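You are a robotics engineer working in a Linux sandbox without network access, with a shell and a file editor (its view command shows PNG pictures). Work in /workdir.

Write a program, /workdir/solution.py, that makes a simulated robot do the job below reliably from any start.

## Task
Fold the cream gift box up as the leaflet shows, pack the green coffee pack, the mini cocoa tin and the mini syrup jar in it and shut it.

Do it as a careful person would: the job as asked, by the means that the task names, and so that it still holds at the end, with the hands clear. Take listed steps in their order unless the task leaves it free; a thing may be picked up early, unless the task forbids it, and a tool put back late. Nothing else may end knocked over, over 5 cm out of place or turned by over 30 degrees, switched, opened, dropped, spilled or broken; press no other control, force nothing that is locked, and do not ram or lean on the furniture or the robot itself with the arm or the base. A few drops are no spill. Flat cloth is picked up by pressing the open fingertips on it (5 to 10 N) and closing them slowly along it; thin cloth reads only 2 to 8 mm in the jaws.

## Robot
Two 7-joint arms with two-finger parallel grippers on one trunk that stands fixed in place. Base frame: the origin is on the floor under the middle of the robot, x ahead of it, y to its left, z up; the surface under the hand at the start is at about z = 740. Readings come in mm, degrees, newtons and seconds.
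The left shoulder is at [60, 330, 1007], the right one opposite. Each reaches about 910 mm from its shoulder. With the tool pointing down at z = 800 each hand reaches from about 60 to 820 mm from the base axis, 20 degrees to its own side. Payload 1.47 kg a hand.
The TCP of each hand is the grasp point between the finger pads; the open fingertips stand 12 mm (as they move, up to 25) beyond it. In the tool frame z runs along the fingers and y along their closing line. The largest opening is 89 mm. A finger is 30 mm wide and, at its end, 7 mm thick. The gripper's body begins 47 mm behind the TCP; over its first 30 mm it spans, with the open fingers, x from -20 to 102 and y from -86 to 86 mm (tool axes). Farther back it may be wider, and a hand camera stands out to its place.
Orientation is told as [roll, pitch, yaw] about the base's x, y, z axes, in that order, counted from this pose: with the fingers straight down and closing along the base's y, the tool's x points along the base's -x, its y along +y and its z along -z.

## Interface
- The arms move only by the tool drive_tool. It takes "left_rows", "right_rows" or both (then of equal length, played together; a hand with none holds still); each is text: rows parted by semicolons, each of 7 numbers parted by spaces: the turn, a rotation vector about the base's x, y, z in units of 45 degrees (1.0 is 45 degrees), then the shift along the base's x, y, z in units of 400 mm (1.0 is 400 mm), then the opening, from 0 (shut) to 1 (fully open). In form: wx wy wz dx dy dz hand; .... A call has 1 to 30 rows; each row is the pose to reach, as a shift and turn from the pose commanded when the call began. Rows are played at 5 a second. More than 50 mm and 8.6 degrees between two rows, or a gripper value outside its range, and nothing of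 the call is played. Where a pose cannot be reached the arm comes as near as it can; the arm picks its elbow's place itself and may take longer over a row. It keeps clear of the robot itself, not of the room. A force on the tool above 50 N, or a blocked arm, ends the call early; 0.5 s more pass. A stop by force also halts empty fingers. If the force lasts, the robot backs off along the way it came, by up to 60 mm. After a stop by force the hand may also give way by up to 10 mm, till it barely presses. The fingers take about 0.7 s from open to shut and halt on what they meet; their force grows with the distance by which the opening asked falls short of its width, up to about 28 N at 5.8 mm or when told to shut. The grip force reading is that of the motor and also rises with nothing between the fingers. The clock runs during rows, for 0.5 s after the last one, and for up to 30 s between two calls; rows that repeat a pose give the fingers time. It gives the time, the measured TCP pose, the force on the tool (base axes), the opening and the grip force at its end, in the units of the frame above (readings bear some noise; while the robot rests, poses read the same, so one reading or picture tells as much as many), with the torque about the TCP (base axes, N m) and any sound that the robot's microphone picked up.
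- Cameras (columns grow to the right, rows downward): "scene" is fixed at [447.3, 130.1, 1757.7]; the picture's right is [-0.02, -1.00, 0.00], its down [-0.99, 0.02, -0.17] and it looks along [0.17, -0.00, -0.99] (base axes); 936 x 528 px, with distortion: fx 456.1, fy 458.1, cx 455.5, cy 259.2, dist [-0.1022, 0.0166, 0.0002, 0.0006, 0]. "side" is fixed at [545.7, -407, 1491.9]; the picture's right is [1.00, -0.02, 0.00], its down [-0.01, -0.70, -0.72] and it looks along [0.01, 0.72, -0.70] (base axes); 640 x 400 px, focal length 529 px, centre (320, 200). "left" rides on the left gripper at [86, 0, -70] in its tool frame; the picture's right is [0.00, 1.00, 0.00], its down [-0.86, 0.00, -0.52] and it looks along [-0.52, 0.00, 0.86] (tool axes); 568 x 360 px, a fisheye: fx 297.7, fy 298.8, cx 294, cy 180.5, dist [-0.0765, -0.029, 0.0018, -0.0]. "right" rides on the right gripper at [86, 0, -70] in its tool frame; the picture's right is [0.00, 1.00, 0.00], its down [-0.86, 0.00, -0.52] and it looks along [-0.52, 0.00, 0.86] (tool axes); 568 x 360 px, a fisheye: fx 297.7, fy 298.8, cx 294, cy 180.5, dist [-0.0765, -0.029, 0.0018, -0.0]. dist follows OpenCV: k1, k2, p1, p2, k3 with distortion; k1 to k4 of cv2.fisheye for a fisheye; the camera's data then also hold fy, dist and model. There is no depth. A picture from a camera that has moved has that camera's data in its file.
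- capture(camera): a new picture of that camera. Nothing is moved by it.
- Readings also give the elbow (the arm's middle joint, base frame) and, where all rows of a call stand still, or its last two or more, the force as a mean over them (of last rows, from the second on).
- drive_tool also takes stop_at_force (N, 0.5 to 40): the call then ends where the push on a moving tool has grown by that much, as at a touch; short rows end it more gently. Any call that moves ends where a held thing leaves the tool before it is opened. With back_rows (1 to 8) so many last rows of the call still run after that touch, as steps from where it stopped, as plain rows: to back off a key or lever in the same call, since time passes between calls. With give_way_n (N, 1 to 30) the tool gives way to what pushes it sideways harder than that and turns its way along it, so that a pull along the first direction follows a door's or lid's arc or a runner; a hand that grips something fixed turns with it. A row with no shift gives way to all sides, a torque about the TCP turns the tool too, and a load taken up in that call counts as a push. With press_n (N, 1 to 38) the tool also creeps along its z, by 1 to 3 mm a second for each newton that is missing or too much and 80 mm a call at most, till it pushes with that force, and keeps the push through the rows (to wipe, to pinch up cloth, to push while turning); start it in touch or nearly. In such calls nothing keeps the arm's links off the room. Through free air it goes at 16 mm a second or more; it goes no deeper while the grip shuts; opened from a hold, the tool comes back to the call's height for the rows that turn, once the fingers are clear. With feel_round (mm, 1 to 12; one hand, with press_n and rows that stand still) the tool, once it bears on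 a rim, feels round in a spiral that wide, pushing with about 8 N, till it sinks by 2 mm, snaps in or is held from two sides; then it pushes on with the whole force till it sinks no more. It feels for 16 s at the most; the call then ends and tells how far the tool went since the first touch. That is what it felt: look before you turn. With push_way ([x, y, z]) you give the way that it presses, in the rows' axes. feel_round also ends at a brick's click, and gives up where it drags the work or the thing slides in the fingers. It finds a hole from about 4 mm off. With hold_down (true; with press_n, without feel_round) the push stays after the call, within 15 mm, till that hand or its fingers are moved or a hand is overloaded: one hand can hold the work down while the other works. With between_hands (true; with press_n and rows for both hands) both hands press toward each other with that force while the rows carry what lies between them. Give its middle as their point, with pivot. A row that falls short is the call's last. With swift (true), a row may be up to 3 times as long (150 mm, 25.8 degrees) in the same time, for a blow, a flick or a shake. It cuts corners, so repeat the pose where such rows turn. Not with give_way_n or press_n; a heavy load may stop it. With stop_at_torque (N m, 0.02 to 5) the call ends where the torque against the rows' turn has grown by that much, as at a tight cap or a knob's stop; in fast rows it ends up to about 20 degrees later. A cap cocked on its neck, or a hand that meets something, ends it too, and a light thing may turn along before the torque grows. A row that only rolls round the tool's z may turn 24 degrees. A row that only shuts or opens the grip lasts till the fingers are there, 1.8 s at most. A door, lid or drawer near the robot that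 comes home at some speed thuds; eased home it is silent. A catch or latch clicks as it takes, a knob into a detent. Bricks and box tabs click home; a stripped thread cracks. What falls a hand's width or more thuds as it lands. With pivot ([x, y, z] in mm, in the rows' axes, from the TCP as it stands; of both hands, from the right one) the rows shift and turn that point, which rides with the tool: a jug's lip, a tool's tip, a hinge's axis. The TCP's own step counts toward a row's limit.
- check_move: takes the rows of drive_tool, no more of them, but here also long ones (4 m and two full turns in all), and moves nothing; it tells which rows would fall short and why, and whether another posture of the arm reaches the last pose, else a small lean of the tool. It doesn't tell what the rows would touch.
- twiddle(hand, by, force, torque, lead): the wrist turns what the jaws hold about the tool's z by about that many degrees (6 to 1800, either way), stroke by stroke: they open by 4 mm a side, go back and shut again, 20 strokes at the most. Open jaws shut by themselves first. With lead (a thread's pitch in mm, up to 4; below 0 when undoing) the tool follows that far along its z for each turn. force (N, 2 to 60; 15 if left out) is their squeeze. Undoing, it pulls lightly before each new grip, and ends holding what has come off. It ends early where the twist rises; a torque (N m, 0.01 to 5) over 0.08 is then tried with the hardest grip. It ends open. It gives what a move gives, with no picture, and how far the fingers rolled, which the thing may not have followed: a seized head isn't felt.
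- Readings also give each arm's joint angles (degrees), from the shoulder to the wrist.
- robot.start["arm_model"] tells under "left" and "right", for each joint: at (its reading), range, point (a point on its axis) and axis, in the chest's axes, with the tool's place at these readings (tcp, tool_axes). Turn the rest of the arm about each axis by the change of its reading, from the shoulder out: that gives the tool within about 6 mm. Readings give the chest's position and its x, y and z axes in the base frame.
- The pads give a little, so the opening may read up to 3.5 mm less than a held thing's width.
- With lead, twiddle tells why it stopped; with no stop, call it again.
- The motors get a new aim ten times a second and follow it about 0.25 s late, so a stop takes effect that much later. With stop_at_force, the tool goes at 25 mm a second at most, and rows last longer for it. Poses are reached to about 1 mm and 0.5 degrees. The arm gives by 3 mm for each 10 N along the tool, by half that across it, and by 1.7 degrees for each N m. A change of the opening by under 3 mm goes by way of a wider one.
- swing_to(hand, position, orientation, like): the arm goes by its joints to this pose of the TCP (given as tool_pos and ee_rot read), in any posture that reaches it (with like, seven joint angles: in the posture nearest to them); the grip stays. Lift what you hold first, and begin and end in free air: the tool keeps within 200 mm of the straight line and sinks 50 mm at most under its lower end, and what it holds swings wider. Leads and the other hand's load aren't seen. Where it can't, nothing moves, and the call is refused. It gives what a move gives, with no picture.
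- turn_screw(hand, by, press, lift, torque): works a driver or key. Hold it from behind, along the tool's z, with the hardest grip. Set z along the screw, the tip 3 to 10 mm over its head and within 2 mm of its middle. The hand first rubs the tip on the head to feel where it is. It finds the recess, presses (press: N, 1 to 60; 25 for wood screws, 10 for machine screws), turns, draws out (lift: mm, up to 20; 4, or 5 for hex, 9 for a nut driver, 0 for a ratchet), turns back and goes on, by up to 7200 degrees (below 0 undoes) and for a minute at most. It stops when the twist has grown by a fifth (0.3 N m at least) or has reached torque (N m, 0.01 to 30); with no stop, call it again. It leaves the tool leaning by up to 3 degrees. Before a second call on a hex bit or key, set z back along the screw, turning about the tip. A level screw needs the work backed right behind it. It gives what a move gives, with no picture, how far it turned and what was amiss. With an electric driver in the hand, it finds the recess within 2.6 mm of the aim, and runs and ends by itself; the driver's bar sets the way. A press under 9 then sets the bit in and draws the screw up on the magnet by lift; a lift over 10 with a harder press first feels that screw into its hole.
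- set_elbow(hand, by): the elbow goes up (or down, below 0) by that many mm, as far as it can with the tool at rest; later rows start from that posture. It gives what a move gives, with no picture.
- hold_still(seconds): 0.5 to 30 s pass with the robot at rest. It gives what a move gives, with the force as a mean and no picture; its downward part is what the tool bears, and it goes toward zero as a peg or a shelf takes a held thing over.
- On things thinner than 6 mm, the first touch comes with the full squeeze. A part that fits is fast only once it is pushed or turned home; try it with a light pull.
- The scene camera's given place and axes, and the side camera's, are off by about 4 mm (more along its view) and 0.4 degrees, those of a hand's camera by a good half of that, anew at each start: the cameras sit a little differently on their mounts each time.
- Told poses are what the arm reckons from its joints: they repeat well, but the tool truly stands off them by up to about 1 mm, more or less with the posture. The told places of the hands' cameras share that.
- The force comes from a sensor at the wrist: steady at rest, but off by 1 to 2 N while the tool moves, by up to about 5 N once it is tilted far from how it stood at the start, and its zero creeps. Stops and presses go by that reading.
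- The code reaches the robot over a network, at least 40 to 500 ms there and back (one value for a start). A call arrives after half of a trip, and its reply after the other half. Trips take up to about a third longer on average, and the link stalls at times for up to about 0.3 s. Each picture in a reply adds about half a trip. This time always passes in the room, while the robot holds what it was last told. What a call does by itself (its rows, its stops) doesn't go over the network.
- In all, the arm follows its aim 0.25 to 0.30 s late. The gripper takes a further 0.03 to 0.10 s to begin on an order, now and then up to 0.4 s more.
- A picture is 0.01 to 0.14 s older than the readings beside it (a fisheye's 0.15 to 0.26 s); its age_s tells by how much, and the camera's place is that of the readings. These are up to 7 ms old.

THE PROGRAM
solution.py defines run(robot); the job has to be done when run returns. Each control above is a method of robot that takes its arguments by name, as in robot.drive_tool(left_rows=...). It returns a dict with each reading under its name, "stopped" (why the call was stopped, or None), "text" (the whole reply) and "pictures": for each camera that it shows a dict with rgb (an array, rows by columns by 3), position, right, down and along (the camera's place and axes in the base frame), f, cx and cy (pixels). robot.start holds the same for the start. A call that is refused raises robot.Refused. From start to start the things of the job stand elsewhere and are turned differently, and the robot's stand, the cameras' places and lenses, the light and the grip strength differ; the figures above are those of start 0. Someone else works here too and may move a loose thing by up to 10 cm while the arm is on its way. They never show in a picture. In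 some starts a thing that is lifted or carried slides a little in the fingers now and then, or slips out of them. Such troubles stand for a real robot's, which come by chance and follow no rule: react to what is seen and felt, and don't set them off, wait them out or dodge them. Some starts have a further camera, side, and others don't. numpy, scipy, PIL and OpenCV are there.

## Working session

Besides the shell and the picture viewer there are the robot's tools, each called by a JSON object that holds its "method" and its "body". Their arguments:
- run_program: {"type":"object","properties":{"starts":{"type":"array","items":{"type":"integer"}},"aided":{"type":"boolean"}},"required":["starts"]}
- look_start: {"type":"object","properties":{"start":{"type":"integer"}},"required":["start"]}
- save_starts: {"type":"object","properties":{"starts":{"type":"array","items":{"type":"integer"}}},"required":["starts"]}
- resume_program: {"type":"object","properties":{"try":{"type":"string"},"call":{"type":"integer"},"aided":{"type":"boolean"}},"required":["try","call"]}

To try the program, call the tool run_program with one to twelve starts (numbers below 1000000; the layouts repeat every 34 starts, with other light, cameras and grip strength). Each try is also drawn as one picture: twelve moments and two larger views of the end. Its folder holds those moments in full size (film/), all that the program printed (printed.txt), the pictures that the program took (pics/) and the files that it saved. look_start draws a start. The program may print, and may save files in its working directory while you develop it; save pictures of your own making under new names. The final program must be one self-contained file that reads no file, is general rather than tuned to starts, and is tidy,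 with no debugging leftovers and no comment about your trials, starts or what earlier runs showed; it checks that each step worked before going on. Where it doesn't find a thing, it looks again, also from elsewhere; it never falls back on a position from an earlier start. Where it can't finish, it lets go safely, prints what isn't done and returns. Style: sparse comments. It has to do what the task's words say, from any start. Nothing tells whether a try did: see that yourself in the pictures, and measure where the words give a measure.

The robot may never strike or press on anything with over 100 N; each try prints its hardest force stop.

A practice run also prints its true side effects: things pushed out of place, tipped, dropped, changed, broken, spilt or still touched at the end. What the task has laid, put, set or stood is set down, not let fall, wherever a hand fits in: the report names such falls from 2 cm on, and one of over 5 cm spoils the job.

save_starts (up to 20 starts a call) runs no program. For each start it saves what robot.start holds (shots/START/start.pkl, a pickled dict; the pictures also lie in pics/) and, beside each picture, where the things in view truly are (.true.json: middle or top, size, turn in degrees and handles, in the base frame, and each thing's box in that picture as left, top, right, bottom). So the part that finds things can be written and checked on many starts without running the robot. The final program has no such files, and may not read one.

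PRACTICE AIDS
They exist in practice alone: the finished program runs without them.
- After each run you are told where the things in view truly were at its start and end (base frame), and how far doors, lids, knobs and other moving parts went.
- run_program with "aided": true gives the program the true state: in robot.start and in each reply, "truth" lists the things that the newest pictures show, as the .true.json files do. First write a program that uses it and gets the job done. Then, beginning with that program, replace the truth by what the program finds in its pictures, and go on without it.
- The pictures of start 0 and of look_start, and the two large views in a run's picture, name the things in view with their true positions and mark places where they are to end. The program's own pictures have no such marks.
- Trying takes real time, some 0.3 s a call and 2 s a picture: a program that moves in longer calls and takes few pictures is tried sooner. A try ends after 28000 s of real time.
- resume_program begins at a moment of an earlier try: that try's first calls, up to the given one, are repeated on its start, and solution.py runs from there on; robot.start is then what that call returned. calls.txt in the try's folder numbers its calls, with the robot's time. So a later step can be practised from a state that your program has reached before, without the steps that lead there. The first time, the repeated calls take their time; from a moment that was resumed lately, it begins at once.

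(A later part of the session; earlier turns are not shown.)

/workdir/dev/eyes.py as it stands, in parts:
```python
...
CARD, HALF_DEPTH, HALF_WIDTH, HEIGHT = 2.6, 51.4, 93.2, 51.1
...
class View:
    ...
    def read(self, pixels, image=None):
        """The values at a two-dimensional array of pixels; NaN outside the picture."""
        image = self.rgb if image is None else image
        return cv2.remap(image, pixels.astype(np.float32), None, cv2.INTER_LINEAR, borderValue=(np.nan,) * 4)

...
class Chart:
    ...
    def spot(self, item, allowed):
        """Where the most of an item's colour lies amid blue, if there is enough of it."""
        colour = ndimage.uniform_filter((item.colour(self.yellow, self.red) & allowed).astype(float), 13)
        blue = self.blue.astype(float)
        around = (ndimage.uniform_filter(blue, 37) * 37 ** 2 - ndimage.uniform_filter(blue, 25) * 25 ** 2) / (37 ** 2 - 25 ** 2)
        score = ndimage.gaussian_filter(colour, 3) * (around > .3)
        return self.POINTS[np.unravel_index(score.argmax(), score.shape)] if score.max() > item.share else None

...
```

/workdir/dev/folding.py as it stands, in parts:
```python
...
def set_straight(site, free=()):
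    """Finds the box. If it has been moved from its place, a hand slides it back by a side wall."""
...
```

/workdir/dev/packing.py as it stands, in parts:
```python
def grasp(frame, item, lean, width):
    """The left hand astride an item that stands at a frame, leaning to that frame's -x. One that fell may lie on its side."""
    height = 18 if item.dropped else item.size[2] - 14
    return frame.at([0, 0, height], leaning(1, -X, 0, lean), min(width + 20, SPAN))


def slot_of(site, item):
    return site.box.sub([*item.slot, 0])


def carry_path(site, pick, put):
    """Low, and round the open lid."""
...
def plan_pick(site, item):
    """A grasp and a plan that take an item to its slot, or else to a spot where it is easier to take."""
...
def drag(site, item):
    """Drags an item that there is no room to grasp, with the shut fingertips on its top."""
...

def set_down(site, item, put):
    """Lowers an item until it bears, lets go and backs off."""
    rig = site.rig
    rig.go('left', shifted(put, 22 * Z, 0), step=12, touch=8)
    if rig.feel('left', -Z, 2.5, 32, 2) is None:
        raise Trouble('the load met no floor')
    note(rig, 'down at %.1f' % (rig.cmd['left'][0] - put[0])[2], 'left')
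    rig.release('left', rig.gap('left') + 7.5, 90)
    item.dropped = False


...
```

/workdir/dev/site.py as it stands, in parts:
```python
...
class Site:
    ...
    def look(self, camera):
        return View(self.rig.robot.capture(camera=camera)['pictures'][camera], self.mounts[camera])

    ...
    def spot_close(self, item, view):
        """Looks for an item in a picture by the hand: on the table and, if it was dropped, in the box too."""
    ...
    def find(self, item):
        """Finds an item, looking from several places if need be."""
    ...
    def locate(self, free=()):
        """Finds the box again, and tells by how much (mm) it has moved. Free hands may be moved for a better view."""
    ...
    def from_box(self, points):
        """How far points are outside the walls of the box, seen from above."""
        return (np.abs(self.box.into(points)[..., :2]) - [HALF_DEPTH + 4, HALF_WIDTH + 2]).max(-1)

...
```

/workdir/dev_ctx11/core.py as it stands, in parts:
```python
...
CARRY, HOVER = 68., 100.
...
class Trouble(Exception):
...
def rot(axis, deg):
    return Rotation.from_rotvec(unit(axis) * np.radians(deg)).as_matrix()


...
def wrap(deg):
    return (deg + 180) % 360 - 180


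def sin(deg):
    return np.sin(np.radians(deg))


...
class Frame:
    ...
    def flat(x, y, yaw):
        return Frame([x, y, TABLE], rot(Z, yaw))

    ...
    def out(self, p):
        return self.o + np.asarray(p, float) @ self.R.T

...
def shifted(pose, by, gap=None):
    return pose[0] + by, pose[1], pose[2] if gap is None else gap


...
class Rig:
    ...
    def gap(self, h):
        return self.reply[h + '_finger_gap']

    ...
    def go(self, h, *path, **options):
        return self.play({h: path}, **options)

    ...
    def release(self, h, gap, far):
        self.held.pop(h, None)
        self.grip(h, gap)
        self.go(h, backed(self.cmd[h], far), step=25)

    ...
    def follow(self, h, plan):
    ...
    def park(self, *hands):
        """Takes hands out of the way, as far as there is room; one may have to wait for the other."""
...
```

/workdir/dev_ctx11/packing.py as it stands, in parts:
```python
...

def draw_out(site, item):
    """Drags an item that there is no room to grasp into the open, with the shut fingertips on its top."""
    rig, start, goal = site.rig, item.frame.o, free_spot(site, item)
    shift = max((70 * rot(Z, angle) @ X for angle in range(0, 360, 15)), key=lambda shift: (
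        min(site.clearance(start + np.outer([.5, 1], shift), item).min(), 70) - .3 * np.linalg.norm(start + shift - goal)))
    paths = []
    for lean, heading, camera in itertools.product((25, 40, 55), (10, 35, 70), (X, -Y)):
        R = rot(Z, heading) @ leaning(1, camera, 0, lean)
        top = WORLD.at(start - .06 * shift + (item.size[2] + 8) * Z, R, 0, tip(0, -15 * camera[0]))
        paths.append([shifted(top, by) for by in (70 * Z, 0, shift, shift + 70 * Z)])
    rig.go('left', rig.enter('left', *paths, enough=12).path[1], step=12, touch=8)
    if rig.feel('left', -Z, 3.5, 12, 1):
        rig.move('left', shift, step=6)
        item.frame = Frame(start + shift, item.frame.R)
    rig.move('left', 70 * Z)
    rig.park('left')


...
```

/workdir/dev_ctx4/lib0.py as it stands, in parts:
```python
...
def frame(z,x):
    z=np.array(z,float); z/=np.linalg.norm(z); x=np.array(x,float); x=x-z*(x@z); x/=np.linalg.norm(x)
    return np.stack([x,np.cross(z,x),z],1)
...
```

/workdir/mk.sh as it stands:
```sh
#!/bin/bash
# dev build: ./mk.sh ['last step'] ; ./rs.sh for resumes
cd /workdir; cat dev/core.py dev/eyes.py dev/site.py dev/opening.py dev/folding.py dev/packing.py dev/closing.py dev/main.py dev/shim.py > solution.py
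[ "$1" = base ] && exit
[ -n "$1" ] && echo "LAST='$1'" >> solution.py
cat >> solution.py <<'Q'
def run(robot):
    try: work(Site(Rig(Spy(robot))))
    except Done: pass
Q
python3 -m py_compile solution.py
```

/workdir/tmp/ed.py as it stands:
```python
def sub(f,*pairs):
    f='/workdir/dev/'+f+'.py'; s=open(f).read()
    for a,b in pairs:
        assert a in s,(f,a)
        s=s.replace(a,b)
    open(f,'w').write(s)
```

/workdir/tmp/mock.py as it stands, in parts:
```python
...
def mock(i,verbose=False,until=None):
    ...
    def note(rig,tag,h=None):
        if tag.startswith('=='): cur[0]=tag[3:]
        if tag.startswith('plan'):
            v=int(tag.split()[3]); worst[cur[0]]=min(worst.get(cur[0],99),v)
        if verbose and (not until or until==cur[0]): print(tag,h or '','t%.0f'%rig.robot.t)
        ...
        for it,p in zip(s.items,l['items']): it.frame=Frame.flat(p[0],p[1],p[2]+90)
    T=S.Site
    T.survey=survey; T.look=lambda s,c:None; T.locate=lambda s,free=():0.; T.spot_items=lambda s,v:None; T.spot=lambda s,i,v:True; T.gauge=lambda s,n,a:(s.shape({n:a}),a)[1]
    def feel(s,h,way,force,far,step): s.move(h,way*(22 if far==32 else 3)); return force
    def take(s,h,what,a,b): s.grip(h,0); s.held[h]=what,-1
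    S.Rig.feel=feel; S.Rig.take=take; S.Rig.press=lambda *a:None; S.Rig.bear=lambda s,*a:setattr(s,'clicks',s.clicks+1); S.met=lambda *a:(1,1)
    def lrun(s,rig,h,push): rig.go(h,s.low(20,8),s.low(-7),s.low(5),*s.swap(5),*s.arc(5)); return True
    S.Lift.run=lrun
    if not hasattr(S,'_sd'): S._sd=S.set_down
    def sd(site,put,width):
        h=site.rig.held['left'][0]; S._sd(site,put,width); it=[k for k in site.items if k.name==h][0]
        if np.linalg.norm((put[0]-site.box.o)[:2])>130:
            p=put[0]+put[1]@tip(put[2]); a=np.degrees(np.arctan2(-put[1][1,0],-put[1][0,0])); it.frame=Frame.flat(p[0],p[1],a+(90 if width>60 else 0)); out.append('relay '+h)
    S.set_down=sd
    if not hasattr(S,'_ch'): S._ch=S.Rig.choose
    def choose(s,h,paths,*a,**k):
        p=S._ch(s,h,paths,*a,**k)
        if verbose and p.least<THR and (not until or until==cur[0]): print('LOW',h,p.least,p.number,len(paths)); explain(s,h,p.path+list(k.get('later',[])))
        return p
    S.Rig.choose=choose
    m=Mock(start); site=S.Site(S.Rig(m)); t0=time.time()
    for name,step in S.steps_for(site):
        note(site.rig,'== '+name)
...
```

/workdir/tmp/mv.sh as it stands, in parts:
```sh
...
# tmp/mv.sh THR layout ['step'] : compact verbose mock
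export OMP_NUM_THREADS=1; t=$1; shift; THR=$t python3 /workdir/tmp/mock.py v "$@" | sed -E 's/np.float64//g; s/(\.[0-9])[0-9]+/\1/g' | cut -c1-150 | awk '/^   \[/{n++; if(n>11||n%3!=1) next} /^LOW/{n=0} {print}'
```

```bash
cd /workdir && cat > tmp/e1.py <<'E'
import sys; sys.path.insert(0,'tmp')
from ed import sub
s=open('dev/packing.py').read()
i=s.index('def set_down(')
s=s[:i]+'''def deliver(site, item, pick, spot, lean, width):
    """Carries an item to a spot on the table, or else to its slot, lowers it until it bears and lets go."""
    rig = site.rig
    if spot:
        rig.go('left', shifted(pick, CARRY * Z, 0), step=25)
        item.frame = spot.sub([0, 0, 0], rot(Z, 90 * (width != item.size[1])))
    else:
        path = carry_path(site, pick, grasp(slot_of(site, item), item, lean, width))
        rig.go('left', *[shifted(pose, 0, 0) for pose in path[:2]], step=25)
        site.locate()
        item.frame = slot_of(site, item)
    put = grasp(spot or item.frame.sub(CARD * Z), item, lean, width)
    rig.go('left', shifted(put, CARRY * Z, 0), step=25)
    rig.go('left', shifted(put, 22 * Z, 0), step=12, touch=8)
    if rig.feel('left', -Z, 2.5, 32, 2) is None:
        raise Trouble('the %s met no floor' % item.name)
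    note(rig, 'down at %.1f' % (rig.cmd['left'][0] - put[0])[2], 'left')
    rig.release('left', rig.gap('left') + 7.5, 90)


def pack(site, item):
    rig = site.rig
    set_straight(site)
    for attempt in range(8):
        site.find(item)
        slot = slot_of(site, item)
        if np.linalg.norm(item.frame.o - slot.o) < 7 and (item.round or abs(sin(item.frame.yaw - slot.yaw)) < .15):
            break
        choice = not (item.round and site.from_box(item.frame.o) < 0) and plan_pick(site, item)
        if not choice:
            drag(site, item)
            continue
        plan, (heading, lean, width), spot = choice
        rig.follow('left', plan)
        before = item.frame
        if not site.spot_close(item, site.look('left')):
            rig.park('left')
            continue
        turn = 0 if item.round else wrap(2 * (item.frame.yaw - before.yaw)) / 2
        if np.linalg.norm(item.frame.o - before.o) > 12 or abs(turn) > 12:
            continue
        pick = grasp(Frame.flat(*item.frame.o[:2], heading + turn), item, lean, width)
        rig.go('left', shifted(pick, 50 * Z), step=25)
        rig.go('left', pick, step=12, touch=8)
        rig.take('left', item.name, (min(item.size) if item.dropped else width) - 5, width + 4)
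        try:
            deliver(site, item, pick, spot, lean, width)
        except Trouble:
            item.dropped = True
            raise
        if not spot:
            break
    else:
        raise Trouble('the %s could not be put in its place' % item.name)
    item.packed = True
'''
open('dev/packing.py','w').write(s)
m=open('tmp/mock.py').read()
i=m.index("    if not hasattr(S,'_sd')"); j=m.index("    if not hasattr(S,'_ch')")
m=m[:i]+'''    T.spot_close=lambda s,i,v:True
    if not hasattr(S,'_sd'): S._sd=S.deliver
    def sd(site,it,pick,spot,*a):
        S._sd(site,it,pick,spot,*a)
        if spot: out.append('relay '+it.name)
    S.deliver=sd
'''+m[j:]
open('tmp/mock.py','w').write(m)
E
python3 tmp/e1.py; sed -i 's/draw_out/drag/g' tmp/moved.py; cat dev/opening.py; cat tmp/moved.py; diff dev_ctx11/packing.py dev/packing.py | head -150
```

```text
def lowest(R, gap):
    """How far the lowest fingertip corner lies below the tip's middle."""
    return -min((R @ [x, y, 0])[2] for x in (-15, 15) for y in (-gap / 2 - 6, gap / 2 + 6))


def leaning(side, camera, lean, toward=0.):
    """The hand leaning out to one side of the box, and toward its front."""
    return rot(Y, -toward) @ rot(X, -side * lean) @ tool(-Z, camera)


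def pin_path(box, x, y, R):
    pin = box.at([x, y, CARD + 4 + lowest(R, 0)], R, 0)
    return [backed(pin, 60), pin]


class Lift:
    """Gets the fingers' narrow sides under the edge of the front wall, which lies flat, and raises it.

    One finger drags the edge up by friction; the other stays low and then takes it over."""
    GAP = 26

    def __init__(self, box, y, camera, lean):
        self.edge, self.camera, self.lean, self.level = box.sub([-HALF_DEPTH - HEIGHT, y, 0]), camera, lean, 0.

    def pose(self, finger, x, z=0., lean=0., yaw=0., roll=0.):
        R = rot(Y, -lean) @ rot(Z, yaw) @ rot(X, roll) @ tool(-Z, self.camera * X)
        y = finger * (self.GAP / 2 + 3)
        corner = tip(self.GAP, 15 * self.camera, -y * self.camera)
        floor = lowest(R, self.GAP) + (R @ (corner - tip(self.GAP)))[2]
        return self.edge.at([x, y, self.level + max(z, floor)], R, self.GAP, corner)

    def low(self, x, z=0.):
        return self.pose(1, x, z, yaw=-4, roll=-.7)

    def swap(self, x):
        return [self.pose(1, x + .5 * k / 3, yaw=-4, roll=7.5 * k / 3) for k in (1, 2, 3)] + [
            self.pose(1, x + .5, roll=7.5), self.pose(-1, x + .5, yaw=6, roll=7.5)]

    def arc(self, x):
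        path = []
        for a in (7, 10, 14, 19, 25, 32, 40, 50, 60, 70, 80):
            lean = np.interp(a, [4, 25, 60, 90], [0, self.lean, self.lean, 10])
            under, fade = np.interp(a, [10, 30, 60], [3, 5, 12]), max(0, 1 - a / 40)
            path.append(self.pose(-1, x * (.4 + .6 * fade) + HEIGHT * (1 - cos(a)) + under * sin(lean),
                                  HEIGHT * sin(a) - under * cos(lean), lean, 6 * fade, 7.5 * fade))
        over = [self.pose(-1, HEIGHT + 2 - 38 * cos(a), 38 * sin(a), 10) for a in (95, 110, 123, 110, 90, 70, 50)]
        return path + over + [self.pose(-1, 5, 42, 12), self.pose(-1, 0, 75, 5)]

    def path(self):
        return [self.low(20, 45), self.low(-7)] + self.arc(5)[1::2]

    def sound(self, rig, h):
        """Takes the table's level from the top of the card, since the edge may overhang the table."""
        rig.go(h, self.low(20, 45), self.low(20, CARD + 3), step=25)
        start = rig.cmd[h][0][2]
        touch = rig.feel(h, -Z, 1.5, 7, .8)
        if touch is None:
            raise Trouble('the front wall was not felt')
        self.level = 3 - start + rig.cmd[h][0][2] + touch / 3 + .4
        note(rig, 'level %.1f' % self.level, h)

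    def run(self, rig, h, push):
        rig.go(h, self.low(20, 8), self.low(-7, 8), self.low(-7, 3), self.low(-7), step=12)
        rest = rig.force(h)
        for x in np.arange(-1, 20, 1.5):
            rig.go(h, self.low(x), step=2.5)
            f = self.edge.R.T @ (rig.force(h) - rest)
            if -f[0] - .4 * max(f[2], 0) > push:
                note(rig, 'edge at %.1f' % x, h)
                rig.go(h, *self.swap(x), turn=3)
                rig.go(h, *self.arc(x + .5), step=9, turn=5)
                return True
        rig.go(h, self.low(x, 45))
        return False


def plan_lift(site):
    """Which hand lifts the front wall and how, and how the other pins the base meanwhile."""
    rig, box, best = site.rig, site.box, None
    hands = sorted(HANDS, key=lambda h: -SIDE[h] * (-box.R[1, 0] - .3))
    for h, lean, camera in itertools.product(hands, (25, 14), (-1, 1)):
        away = box.R.T @ (SIDE[OTHER[h]] * Y - .4 * X)
        y = -36 if away[1] > 0 else 36
        lift = Lift(box, y, camera, lean)
        if site.clearance(lift.edge.out([[-20, -12, 0], [-20, 12, 0]])).min() < 22:
            lift = Lift(box, -y, camera, lean)
        plan = rig.choose(h, [lift.path()])
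        if plan.least < (best[0] if best else 0):
            continue
        ways = sorted((-90, -60, -30, 0, 30, 60, 90), key=lambda a: -(rot(Z, a) @ X) @ away)
        pins = [pin_path(box, 10, 10 * sin(a), rot(Z, a) @ rot(Y, 35) @ tool(-Z, side)) for a in ways[:4] for side in (X, -Y, Y)]
        pin = rig.choose(OTHER[h], pins, plan)
        least = min(plan.least, pin.least) - (lean < 25) * 8
        if not best or least > best[0]:
            best = least, h, lift, plan, pin.path
        if least > 18:
            break
    return best if best and best[0] > 4 else None


def draw_nearer(site):
    """Pushes a blank whose front wall faces away, and is out of reach, toward the robot by that wall's edge."""
    rig, box, outline = site.rig, site.box, site.outline()

    def free(shift):
        return site.clearance(box.out(outline + shift)).min() > 10 and box.out(shift + 55 * X)[0] > site.edges[0] + 60

    shifts = [shift for a in (0, -16, 16) for shift in itertools.takewhile(free, np.outer(range(30, 161, 10), rot(Z, a) @ X))]
    if not shifts:
        raise Trouble('neither hand can get at the front wall')
    shift = min(shifts, key=lambda shift: box.out(shift)[0] + abs(shift[1]))

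    def path(camera, lean):
        R = rot(Y, lean) @ tool(-Z, camera * X)
        start = box.at([-HALF_DEPTH - HEIGHT - 29, -155 * shift[1] / shift[0], lowest(R, 46) + 4], R, 46)
        return [shifted(start, box.R @ by) for by in (46 * Z, 0 * Z, shift + 14 * X, shift + 130 * Z)]

    options = [(h, rig.choose(h, [path(camera, lean) for lean in (10, 20) for camera in (1, -1)])) for h in HANDS]
    h, plan = max(options, key=lambda option: option[1].score)
    rig.go(h, rig.follow(h, plan).path[1], step=25)
    touch = rig.feel(h, -Z, 1.5, 9, .8)
    if touch is None:
        raise Trouble('the table was not felt')
    rig.move(h, Z * (touch / 3 + .3))
    rig.move(h, box.R @ (shift + 14 * X), step=10)
    rig.move(h, box.R @ [-10, 0, 60])
    site.place(box.sub(shift))
    rig.park(h)


def raise_front(site):
    rig = site.rig
    site.loose.add('front')
    site.shape({})
    for attempt in range(6):
        choice = plan_lift(site)
        if not choice:
            draw_nearer(site)
            site.locate(HANDS)
            continue
        _, h, lift, plan, pin = choice
        other = OTHER[h]
        rig.follow(h, plan)
        rig.enter(other, pin, beside=plan)
        done, box = False, site.box
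        if site.locate() < 15:
            rig.go(other, pin[-1], step=25)
            rig.press(other, 30)
            if site.locate() < 15:
                lift.edge = site.box.sub(box.into(lift.edge.o))
                lift.sound(rig, h)
                done = lift.run(rig, h, 7) or lift.run(rig, h, 5)
                note(rig, 'lifted', h)
            rig.go(other, pin[-1], shifted(pin[-1], 10 * Z), step=6)
            rig.go(other, pin[0])
        rig.park(other, h)
        site.locate(HANDS)
        if done:
            return site.confirm('front', 54, 30)
    raise Trouble('the front wall could not be raised')


SLOPES = 60, 75, 90


def home_of(site):
    """Where the box is folded: square to the robot, in easy reach of both hands and with room round it."""
    front, right, _ = site.edges
    spots = [Frame.flat(front + x, right + y, 0) for x in range(55, 280, 10) for y in (105, 120, 135)]
    reach = np.r_[site.outline(), [[u, 235, 0] for u in (-75, -20, 35, 95)], [[170, v, 0] for v in (-90, 0, 90, 150)]]
    return max(spots, key=lambda spot: 4 * min(site.clearance(spot.out(reach)).min(), 25)
               - .5 * abs(spot.o[1] - 60) - abs(spot.o[0] - 470))


def route(site, goal, turn):
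    """Frames along which the blank slides clear of other things to a goal, and the least clearance on the way."""
    start, cell, turns = site.box, 14., max(1, round(abs(turn) / 5))
    front, right, _ = site.edges
    outline = site.outline()
    outlines = [outline @ rot(Z, goal.yaw - turn * k / turns).T for k in range(turns + 1)]
    scale = np.array([cell, cell, 2.5 * abs(turn) / turns])

    @functools.cache
    def room(node):
        middle = goal.o + [cell * node[0], cell * node[1], 0]
        return min(site.clearance(middle + outlines[node[2]]).min(), middle[0] - front - 20, middle[1] - right - 20)

    first = (*np.round((start.o - goal.o)[:2] / cell).astype(int), turns)
    heap, came = [(0, 0, first, None)], {}
    while (0, 0, 0) not in came:
        _, cost, node, before = heapq.heappop(heap)
        if node in came:
            continue
        came[node] = before
        for step in itertools.product((-1, 0, 1), (-1, 0, 1), (0, -1)):
            to = tuple(a + b for a, b in zip(node, step))
            if to not in came and to[2] >= 0:
                total = cost + np.linalg.norm(scale * step) + .15 * np.clip(25 - room(to), 0, 40) ** 2
                heapq.heappush(heap, (total + 1.3 * np.linalg.norm(scale * to), total, to, node))
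    nodes = [(0, 0, 0)]
    while came[nodes[-1]]:
        nodes.append(came[nodes[-1]])
    smooth = ndimage.uniform_filter1d(np.array(nodes[::-1], float), 3, axis=0)[2:-1:2]
    frames = [Frame.flat(*goal.o[:2] + cell * node[:2], goal.yaw - turn * node[2] / turns) for node in smooth]
    return frames + [goal], min(map(room, nodes[:max(len(nodes) - 3, 1)]))


def front_grip(box, y, camera, gap=0., lean=0.):
    """Fingers astride the front wall where it stands upright."""
    R = leaning(camera, camera * Y, lean)
    return box.at([-HALF_DEPTH, y, CARD / 2 + 13 + lowest(R, 0)], R, gap)


def front_catch(box, y, camera, rest, slope):
    """Fingers at a slope close on the front wall. They follow its edge, which would jam on a pad."""
    R = rot(Y, slope - 90) @ tool(-Z, camera * Y)

    def astride(wall, play):
        across = 38 * np.tan(np.radians(slope - wall))
        gap = abs(across) + CARD + play
        u, v, w = [-HALF_DEPTH - HEIGHT * cos(wall), y, CARD / 2 + HEIGHT * sin(wall)] + rot(Y, slope - 90) @ [across / 2, 0, -38]
        return box.at([u, v, max(w, 6 + lowest(R, gap) - 4 * cos(slope))], R, gap)

    return [backed(astride(rest, 18), 65), astride(rest, 18), *[astride(wall, 6) for wall in np.linspace(rest, slope, 4)]]


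def leaned(box, grip, angle):
    """The hand that holds the front wall, with that wall at an angle."""
    return turned(grip, box.out([-HALF_DEPTH, 0, CARD / 2]), box.R @ Y, angle - 90)


def tipped(box, grip, angle):
    """The hand that holds the front wall, with the base raised about its back edge."""
    return shifted(grip, box.R @ [1 - cos(angle), 0, sin(angle)] * 2 * HALF_DEPTH)


def plan_carry(site, home):
    """A hand, its grip and the frames through which it takes the blank: all the way home if it can."""
    rig, box = site.rig, site.box
    turn = wrap(home.yaw - box.yaw)
    routes = [route(site, home, t) for t in [turn] + [turn - 360 * np.sign(turn)] * int(abs(turn) > 140)]
    routes.sort(key=lambda found: -min(found[1], 15))
    options = []
    for part in (1, .6, .3):
        for (frames, room), (h, y, camera) in itertools.product(routes, (
                ('right', -60, -1), ('right', 60, 1), ('left', 60, 1), ('left', -60, -1), ('right', -60, 1), ('left', 60, -1))):
            frames = frames[:max(1, round(part * len(frames)))]
            path = [front_grip(frame, y, camera) for frame in [box] + frames]
            last = (h, y, camera) == ('right', -60, -1) and frames[-1] is home
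            if last:
                grip = path[-1]
                path += [*[tipped(home, grip, a) for a in (45, 90, 45)], grip, leaned(home, grip, 45), grip]
            elif len(routes[0][0]) < 3:
                continue
            plan = rig.choose(h, [front_catch(box, y, camera, site.angles['front'], slope) + path for slope in SLOPES], enough=15)
            options.append((min(plan.least, 15) + min(room, 10) + 10 * part + 3 * last, h, y, camera, frames, plan, last))
            if plan.least > 15 and room > 5:
                return options[-1][1:]
    return max(options, key=lambda option: option[0])[1:]


def bring_home(site):
    """Takes the box by its front wall to where it is folded. The right hand ends holding that wall upright."""
    rig = site.rig
    for attempt in range(8):
        site.locate(HANDS)
        site.confirm('front', 54, 30)
        site.spot_items(site.look('scene'))
        h, y, camera, frames, plan, last = plan_carry(site, home_of(site))
        rig.follow(h, plan)
        if site.locate() > 8:
            continue
        catch = front_catch(site.box, y, camera, site.angles['front'], SLOPES[plan.number])
        rig.go(h, catch[1], step=25, touch=15)
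        rig.go(h, *catch[2:], step=8, turn=5)
        rig.take(h, 'front wall', 1.2, 5)
        rig.go(h, *[front_grip(frame, y, camera) for frame in [site.box] + frames], step=15, turn=5)
        rig.bear(h, 2)
        site.place(frames[-1])
        site.shape({'front': 90})
        if last:
            site.look_from(site.box.out([60, 150, 0]), [X, rot(Z, 45) @ X, Y, -Y], 200)
            if site.locate() < 20:
                return
        rig.held.pop(h)
        rig.go(h, *front_catch(site.box, y, camera, 54, 90)[::-1], step=8)
        rig.park(h)
    raise Trouble('the box could not be brought to a place for folding')
import sys; sys.path.insert(0,'/workdir/tmp')
from mock import *
import mock as M
PRE=pickle.load(open('/workdir/tmp/prepack.pkl','rb'))
def site_at(i):
    l=L[i]; d=PRE[i]; m=Mock(pickle.load(open(f'/workdir/shots/{i}/start.pkl','rb'))); m.q=dict(d['q']); m.c=dict(d['c']); m.start.update(m.reply())
    s=S.Site(S.Rig(m)); s.edges=l['edges']; s.rig.wall=l['edges'][2]; s.rig.leaflet=S.Frame.flat(*l['leaflet']); s.box=S.Frame(*d['box']); s.loose=d['loose']; s.shape(dict(d['angles']))
    for it,p in zip(s.items,l['items']): it.frame=S.Frame.flat(p[0],p[1],p[2]+90)
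    return s
def cases(i,n):
    rng=np.random.default_rng(i); out=[]
    for k in range(3):
        s=site_at(i); it=s.items[k]; got=0
        for j in s.items[:k]: j.packed=True
        while got<n:
            a=rng.uniform(0,360); p=it.frame.o+rng.uniform(70,100)*np.array([cos(a),sin(a),0]); f=S.Frame.flat(p[0],p[1],it.frame.yaw+rng.uniform(-10,10))
            P=f.out(np.concatenate([S.ring(it.faces[0][0],8)[0]]))
            if s.clearance(P,it).min()>8 and P[:,0].min()>s.edges[0]+5: out.append((i,k,p[0],p[1],f.yaw)); got+=1
    return out
def setup(c):
    i,k,x,y,a=c; s=site_at(i); it=s.items[k]; it.frame=S.Frame.flat(x,y,a)
    for j in s.items[:k]: j.packed=True
    return s,it
def pick(s,it):
    S.Rig.feel=lambda r,h,way,force,far,step:(r.move(h,way*8),force)[1]
    for k in range(4):
        c=S.plan_pick(s,it)
        if c: return c[0],c[1]+(k,),c[2]
        S.drag(s,it)
    raise S.Trouble('x')
def test(c):
    s,it=setup(c); S.note=lambda *a:None; t0=time.time()
    try: plan,way,spot=pick(s,it); r=(plan.least,way,spot is None)
    except S.Trouble as e: r=(-999,None,None)
    return c,r,s.rig.wall-c[3],s.rig.from_leaflet(it.frame.o),time.time()-t0
if __name__=='__main__':
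    import multiprocessing as mp
    C=[c for i in range(34) for c in cases(i,int(sys.argv[1]))] if sys.argv[1]!='bad' else pickle.load(open('/workdir/tmp/bad.pkl','rb'))
    with mp.Pool(2) as p: R=p.map(test,C,1)
    bad=[r for r in R if r[1][0]<4 or r[1][1][3]]
    print(len(R),'cases; <4:',len(bad),'<0:',sum(r[1][0]<0 for r in R),'relay',sum(r[1][2] is False for r in R),'cpu max %.0f'%max(r[4] for r in R))
    for c,r,w,l,t in (R if sys.argv[1]=='bad' else bad): print(c[:2],np.round(c[2:]),'least %.0f'%r[0],r[1] and np.round(r[1]),'wall %.0f leaf %.0f reach %.0f cpu %.0f'%(w,l,np.hypot(c[2]-60,c[3]-330),t))
    if sys.argv[1]!='bad': pickle.dump([r[0] for r in bad],open('/workdir/tmp/bad.pkl','wb'))
3,5c3,6
< def grasp(frame, item, lean, width, floor=0.):
<     """The left hand astride an item that stands at a frame, leaning to that frame's -x."""
<     return frame.at([0, 0, floor + item.size[2] - 14], leaning(1, -X, 0, lean), min(width + 20, SPAN))
---
> def grasp(frame, item, lean, width):
>     """The left hand astride an item that stands at a frame, leaning to that frame's -x. One that fell may lie on its side."""
>     height = 18 if item.dropped else item.size[2] - 14
>     return frame.at([0, 0, height], leaning(1, -X, 0, lean), min(width + 20, SPAN))
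14d14
<     gate = site.box.out([np.clip(400 - site.box.o[0], -25, 25), 250, 0])
15a16,19
>     u, v, _ = site.box.into(up[0])
>     if u < 25 and v < 200:
>         return [up, up, over]
>     gate = site.box.out([np.clip(400 - site.box.o[0], -25, 25), 250, 0])
32c36
<         if room > 0:
---
>         if room > 0 and site.hand_room([shifted(grasp(frame, item, lean, width), up * Z) for up in (0, 50, HOVER)]) > 2:
64,68c68,85
< def draw_out(site, item):
<     """Drags an item that there is no room to grasp into the open, with the shut fingertips on its top."""
<     rig, start, goal = site.rig, item.frame.o, free_spot(site, item)
<     shift = max((70 * rot(Z, angle) @ X for angle in range(0, 360, 15)), key=lambda shift: (
<         min(site.clearance(start + np.outer([.5, 1], shift), item).min(), 70) - .3 * np.linalg.norm(start + shift - goal)))
---
> def way_out(site, item):
>     """The shift that takes an item on the table into the open, or one in the box toward its slot."""
>     start = item.frame.o
>     if site.from_box(start) < 0:
>         return (slot_of(site, item) if item.round else site.box).o - start
>     goal = free_spot(site, item)
> 
>     def worth(shift):
>         points = start + np.outer([.5, 1], shift)
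>         room = np.min([site.clearance(points, item), site.from_box(points), points[:, 0] - site.edges[0]])
>         return min(room, 70) - .3 * np.linalg.norm(points[1] - goal)
> 
>     return max((70 * rot(Z, angle) @ X for angle in range(0, 360, 15)), key=worth)
> 
> 
> def drag(site, item):
>     """Drags an item that there is no room to grasp, with the shut fingertips on its top."""
>     rig, start, shift = site.rig, item.frame.o, way_out(site, item)
70,75c87,94
<     for lean, heading, camera in itertools.product((25, 40, 55), (10, 35, 70), (X, -Y)):
<         R = rot(Z, heading) @ leaning(1, camera, 0, lean)
<         top = WORLD.at(start - .06 * shift + (item.size[2] + 8) * Z, R, 0, tip(0, -15 * camera[0]))
<         paths.append([shifted(top, by) for by in (70 * Z, 0, shift, shift + 70 * Z)])
<     rig.go('left', rig.enter('left', *paths, enough=12).path[1], step=12, touch=8)
<     if rig.feel('left', -Z, 3.5, 12, 1):
---
>     for lean, heading, camera in [(8, 0, -X), *itertools.product((25, 40, 55), (10, 35, 70, -35, -70), (X, -Y))]:
>         R = rot(Z, site.box.yaw + heading) @ leaning(1, camera, 0, lean)
>         top = WORLD.at(start - .06 * shift + item.size[2] * Z, R, 0, tip(0, -15 * camera[0] * (lean > 20)))
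>         paths.append([shifted(top, by) for by in (65 * Z, 0, shift, shift + 80 * Z)])
>     rooms = [min(site.hand_room(path), 2) for path in paths]
>     rig.enter('left', *[path for path, room in zip(paths, rooms) if room > max(rooms) - 2], enough=12)
>     if rig.feel('left', -Z, 3, 70, 1.5):
>         note(rig, 'on top at %.0f' % (rig.point('left', tip(0))[2] - TABLE), 'left')
76a96
>         note(rig, 'dragged', 'left')
78c98
<     rig.move('left', 70 * Z)
---
>     rig.move('left', 80 * Z)
79a100
>     site.locate()
82,83c103,104
< def set_down(site, put, width):
<     """Lowers the load until it bears, lets go and backs off."""
---
> def deliver(site, item, pick, spot, lean, width):
>     """Carries an item to a spot on the table, or else to its slot, lowers it until it bears and lets go."""
84a106,115
>     if spot:
>         rig.go('left', shifted(pick, CARRY * Z, 0), step=25)
>         item.frame = spot.sub([0, 0, 0], rot(Z, 90 * (width != item.size[1])))
>     else:
>         path = carry_path(site, pick, grasp(slot_of(site, item), item, lean, width))
>         rig.go('left', *[shifted(pose, 0, 0) for pose in path[:2]], step=25)
>         site.locate()
>         item.frame = slot_of(site, item)
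>     put = grasp(spot or item.frame.sub(CARD * Z), item, lean, width)
>     rig.go('left', shifted(put, CARRY * Z, 0), step=25)
87c118
<         raise Trouble('the load met no floor')
---
>         raise Trouble('the %s met no floor' % item.name)
89c120
<     rig.release('left', width + 7, 90)
---
>     rig.release('left', rig.gap('left') + 7.5, 90)
94c125,126
<     for attempt in range(6):
---
>     set_straight(site)
>     for attempt in range(8):
96c128,131
<         choice = plan_pick(site, item)
---
>         slot = slot_of(site, item)
>         if np.linalg.norm(item.frame.o - slot.o) < 7 and (item.round or abs(sin(item.frame.yaw - slot.yaw)) < .15):
>             break
>         choice = not (item.round and site.from_box(item.frame.o) < 0) and plan_pick(site, item)
98c133
<             draw_out(site, item)
---
>             drag(site, item)
103c138
<         if not site.spot(item, site.look('left')):
---
>         if not site.spot_close(item, site.look('left')):
112,127c147,157
<         rig.take('left', item.name, width - 5, width + 4)
<         if spot:
<             put = grasp(spot, item, lean, width)
<             rig.go('left', *[shifted(pose, CARRY * Z, 0) for pose in (pick, put)], step=25)
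<             item.frame = spot.sub([0, 0, 0], rot(Z, 90 * (width != item.size[1])))
<             set_down(site, put, width)
<             continue
<         carry = carry_path(site, pick, grasp(slot_of(site, item), item, lean, width, CARD))
<         rig.go('left', *[shifted(pose, 0, 0) for pose in carry[:2]], step=25)
<         site.locate()
<         put = grasp(slot_of(site, item), item, lean, width, CARD)
<         rig.go('left', shifted(put, CARRY * Z, 0), step=25)
<         set_down(site, put, width)
<         item.packed = True
<         return
<     raise Trouble('the %s could not be taken' % item.name)
---
>         rig.take('left', item.name, (min(item.size) if item.dropped else width) - 5, width + 4)
>         try:
>             deliver(site, item, pick, spot, lean, width)
>         except Trouble:
>             item.dropped = True
>             raise
>         if not spot:
>             break
>     else:
>         raise Trouble('the %s could not be put in its place' % item.name)
>     item.packed = True
```

```bash
cd /workdir && OMP_NUM_THREADS=1 timeout 570 python3 tmp/mock.py all 2>&1 | cut -c1-260
```

```text
 0 home [467. -39.] t494 cpu12 low {} []
 1 home [478.  18.] t473 cpu11 low {} []
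 2 home [478. -37.] t547 cpu20 low {} ['relay coffee pack']
 3 home [474.  15.] t491 cpu13 low {'shut the lid': 9} []
 4 home [465.  63.] t498 cpu15 low {} []
 5 home [468. -35.] t484 cpu13 low {'raise the back wall': 3} []
 6 home [415.  18.] t482 cpu18 low {'turn in the right ears': 10} []
 7 home [478.  13.] t488 cpu14 low {'shut the lid': 10} ['relay coffee pack']
 8 home [475.  17.] t460 cpu10 low {'shut the lid': 9} []
 9 home [519.  18.] t469 cpu10 low {} []
10 home [472.  19.] t460 cpu10 low {'shut the lid': 9} []
11 home [453. -38.] t519 cpu15 low {} ['relay coffee pack']
12 home [468.  20.] t512 cpu21 low {'raise the front wall': 5} []
13 home [474. -35.] t510 cpu15 low {} []
14 home [466.  53.] t505 cpu14 low {} []
15 home [476. -37.] t483 cpu11 low {} []
16 home [466.  67.] t477 cpu11 low {} []
17 home [475. -32.] t484 cpu11 low {} []
18 home [473. -36.] t490 cpu11 low {} []
19 home [476.  65.] t503 cpu17 low {} []
20 home [466.  86.] t492 cpu14 low {'turn in the right ears': 2} []
21 home [475.  11.] t491 cpu17 low {'shut the lid': 5} []
22 home [475. -42.] t497 cpu14 low {} []
23 home [465. -33.] t477 cpu11 low {'lock the right wall': 11} []
24 home [472. -33.] t474 cpu12 low {} []
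25 home [475. -33.] t480 cpu12 low {} []
26 home [466. -40.] t483 cpu14 low {} []
27 home [467.  14.] t478 cpu14 low {} []
28 home [525.  13.] t471 cpu14 low {} ['relay coffee pack']
29 home [473.  62.] t493 cpu15 low {} ['relay coffee pack']
30 home [474.  63.] t475 cpu11 low {} []
31 home [424.  -1.] t495 cpu19 low {'pack the cocoa tin': 6} ['relay coffee pack']
32 home [471.  15.] t463 cpu11 low {'shut the lid': 7} []
33 home [466.  18.] t499 cpu15 low {} []
```

```bash
cd /workdir && ./mk.sh
```

```text
(no output)
```

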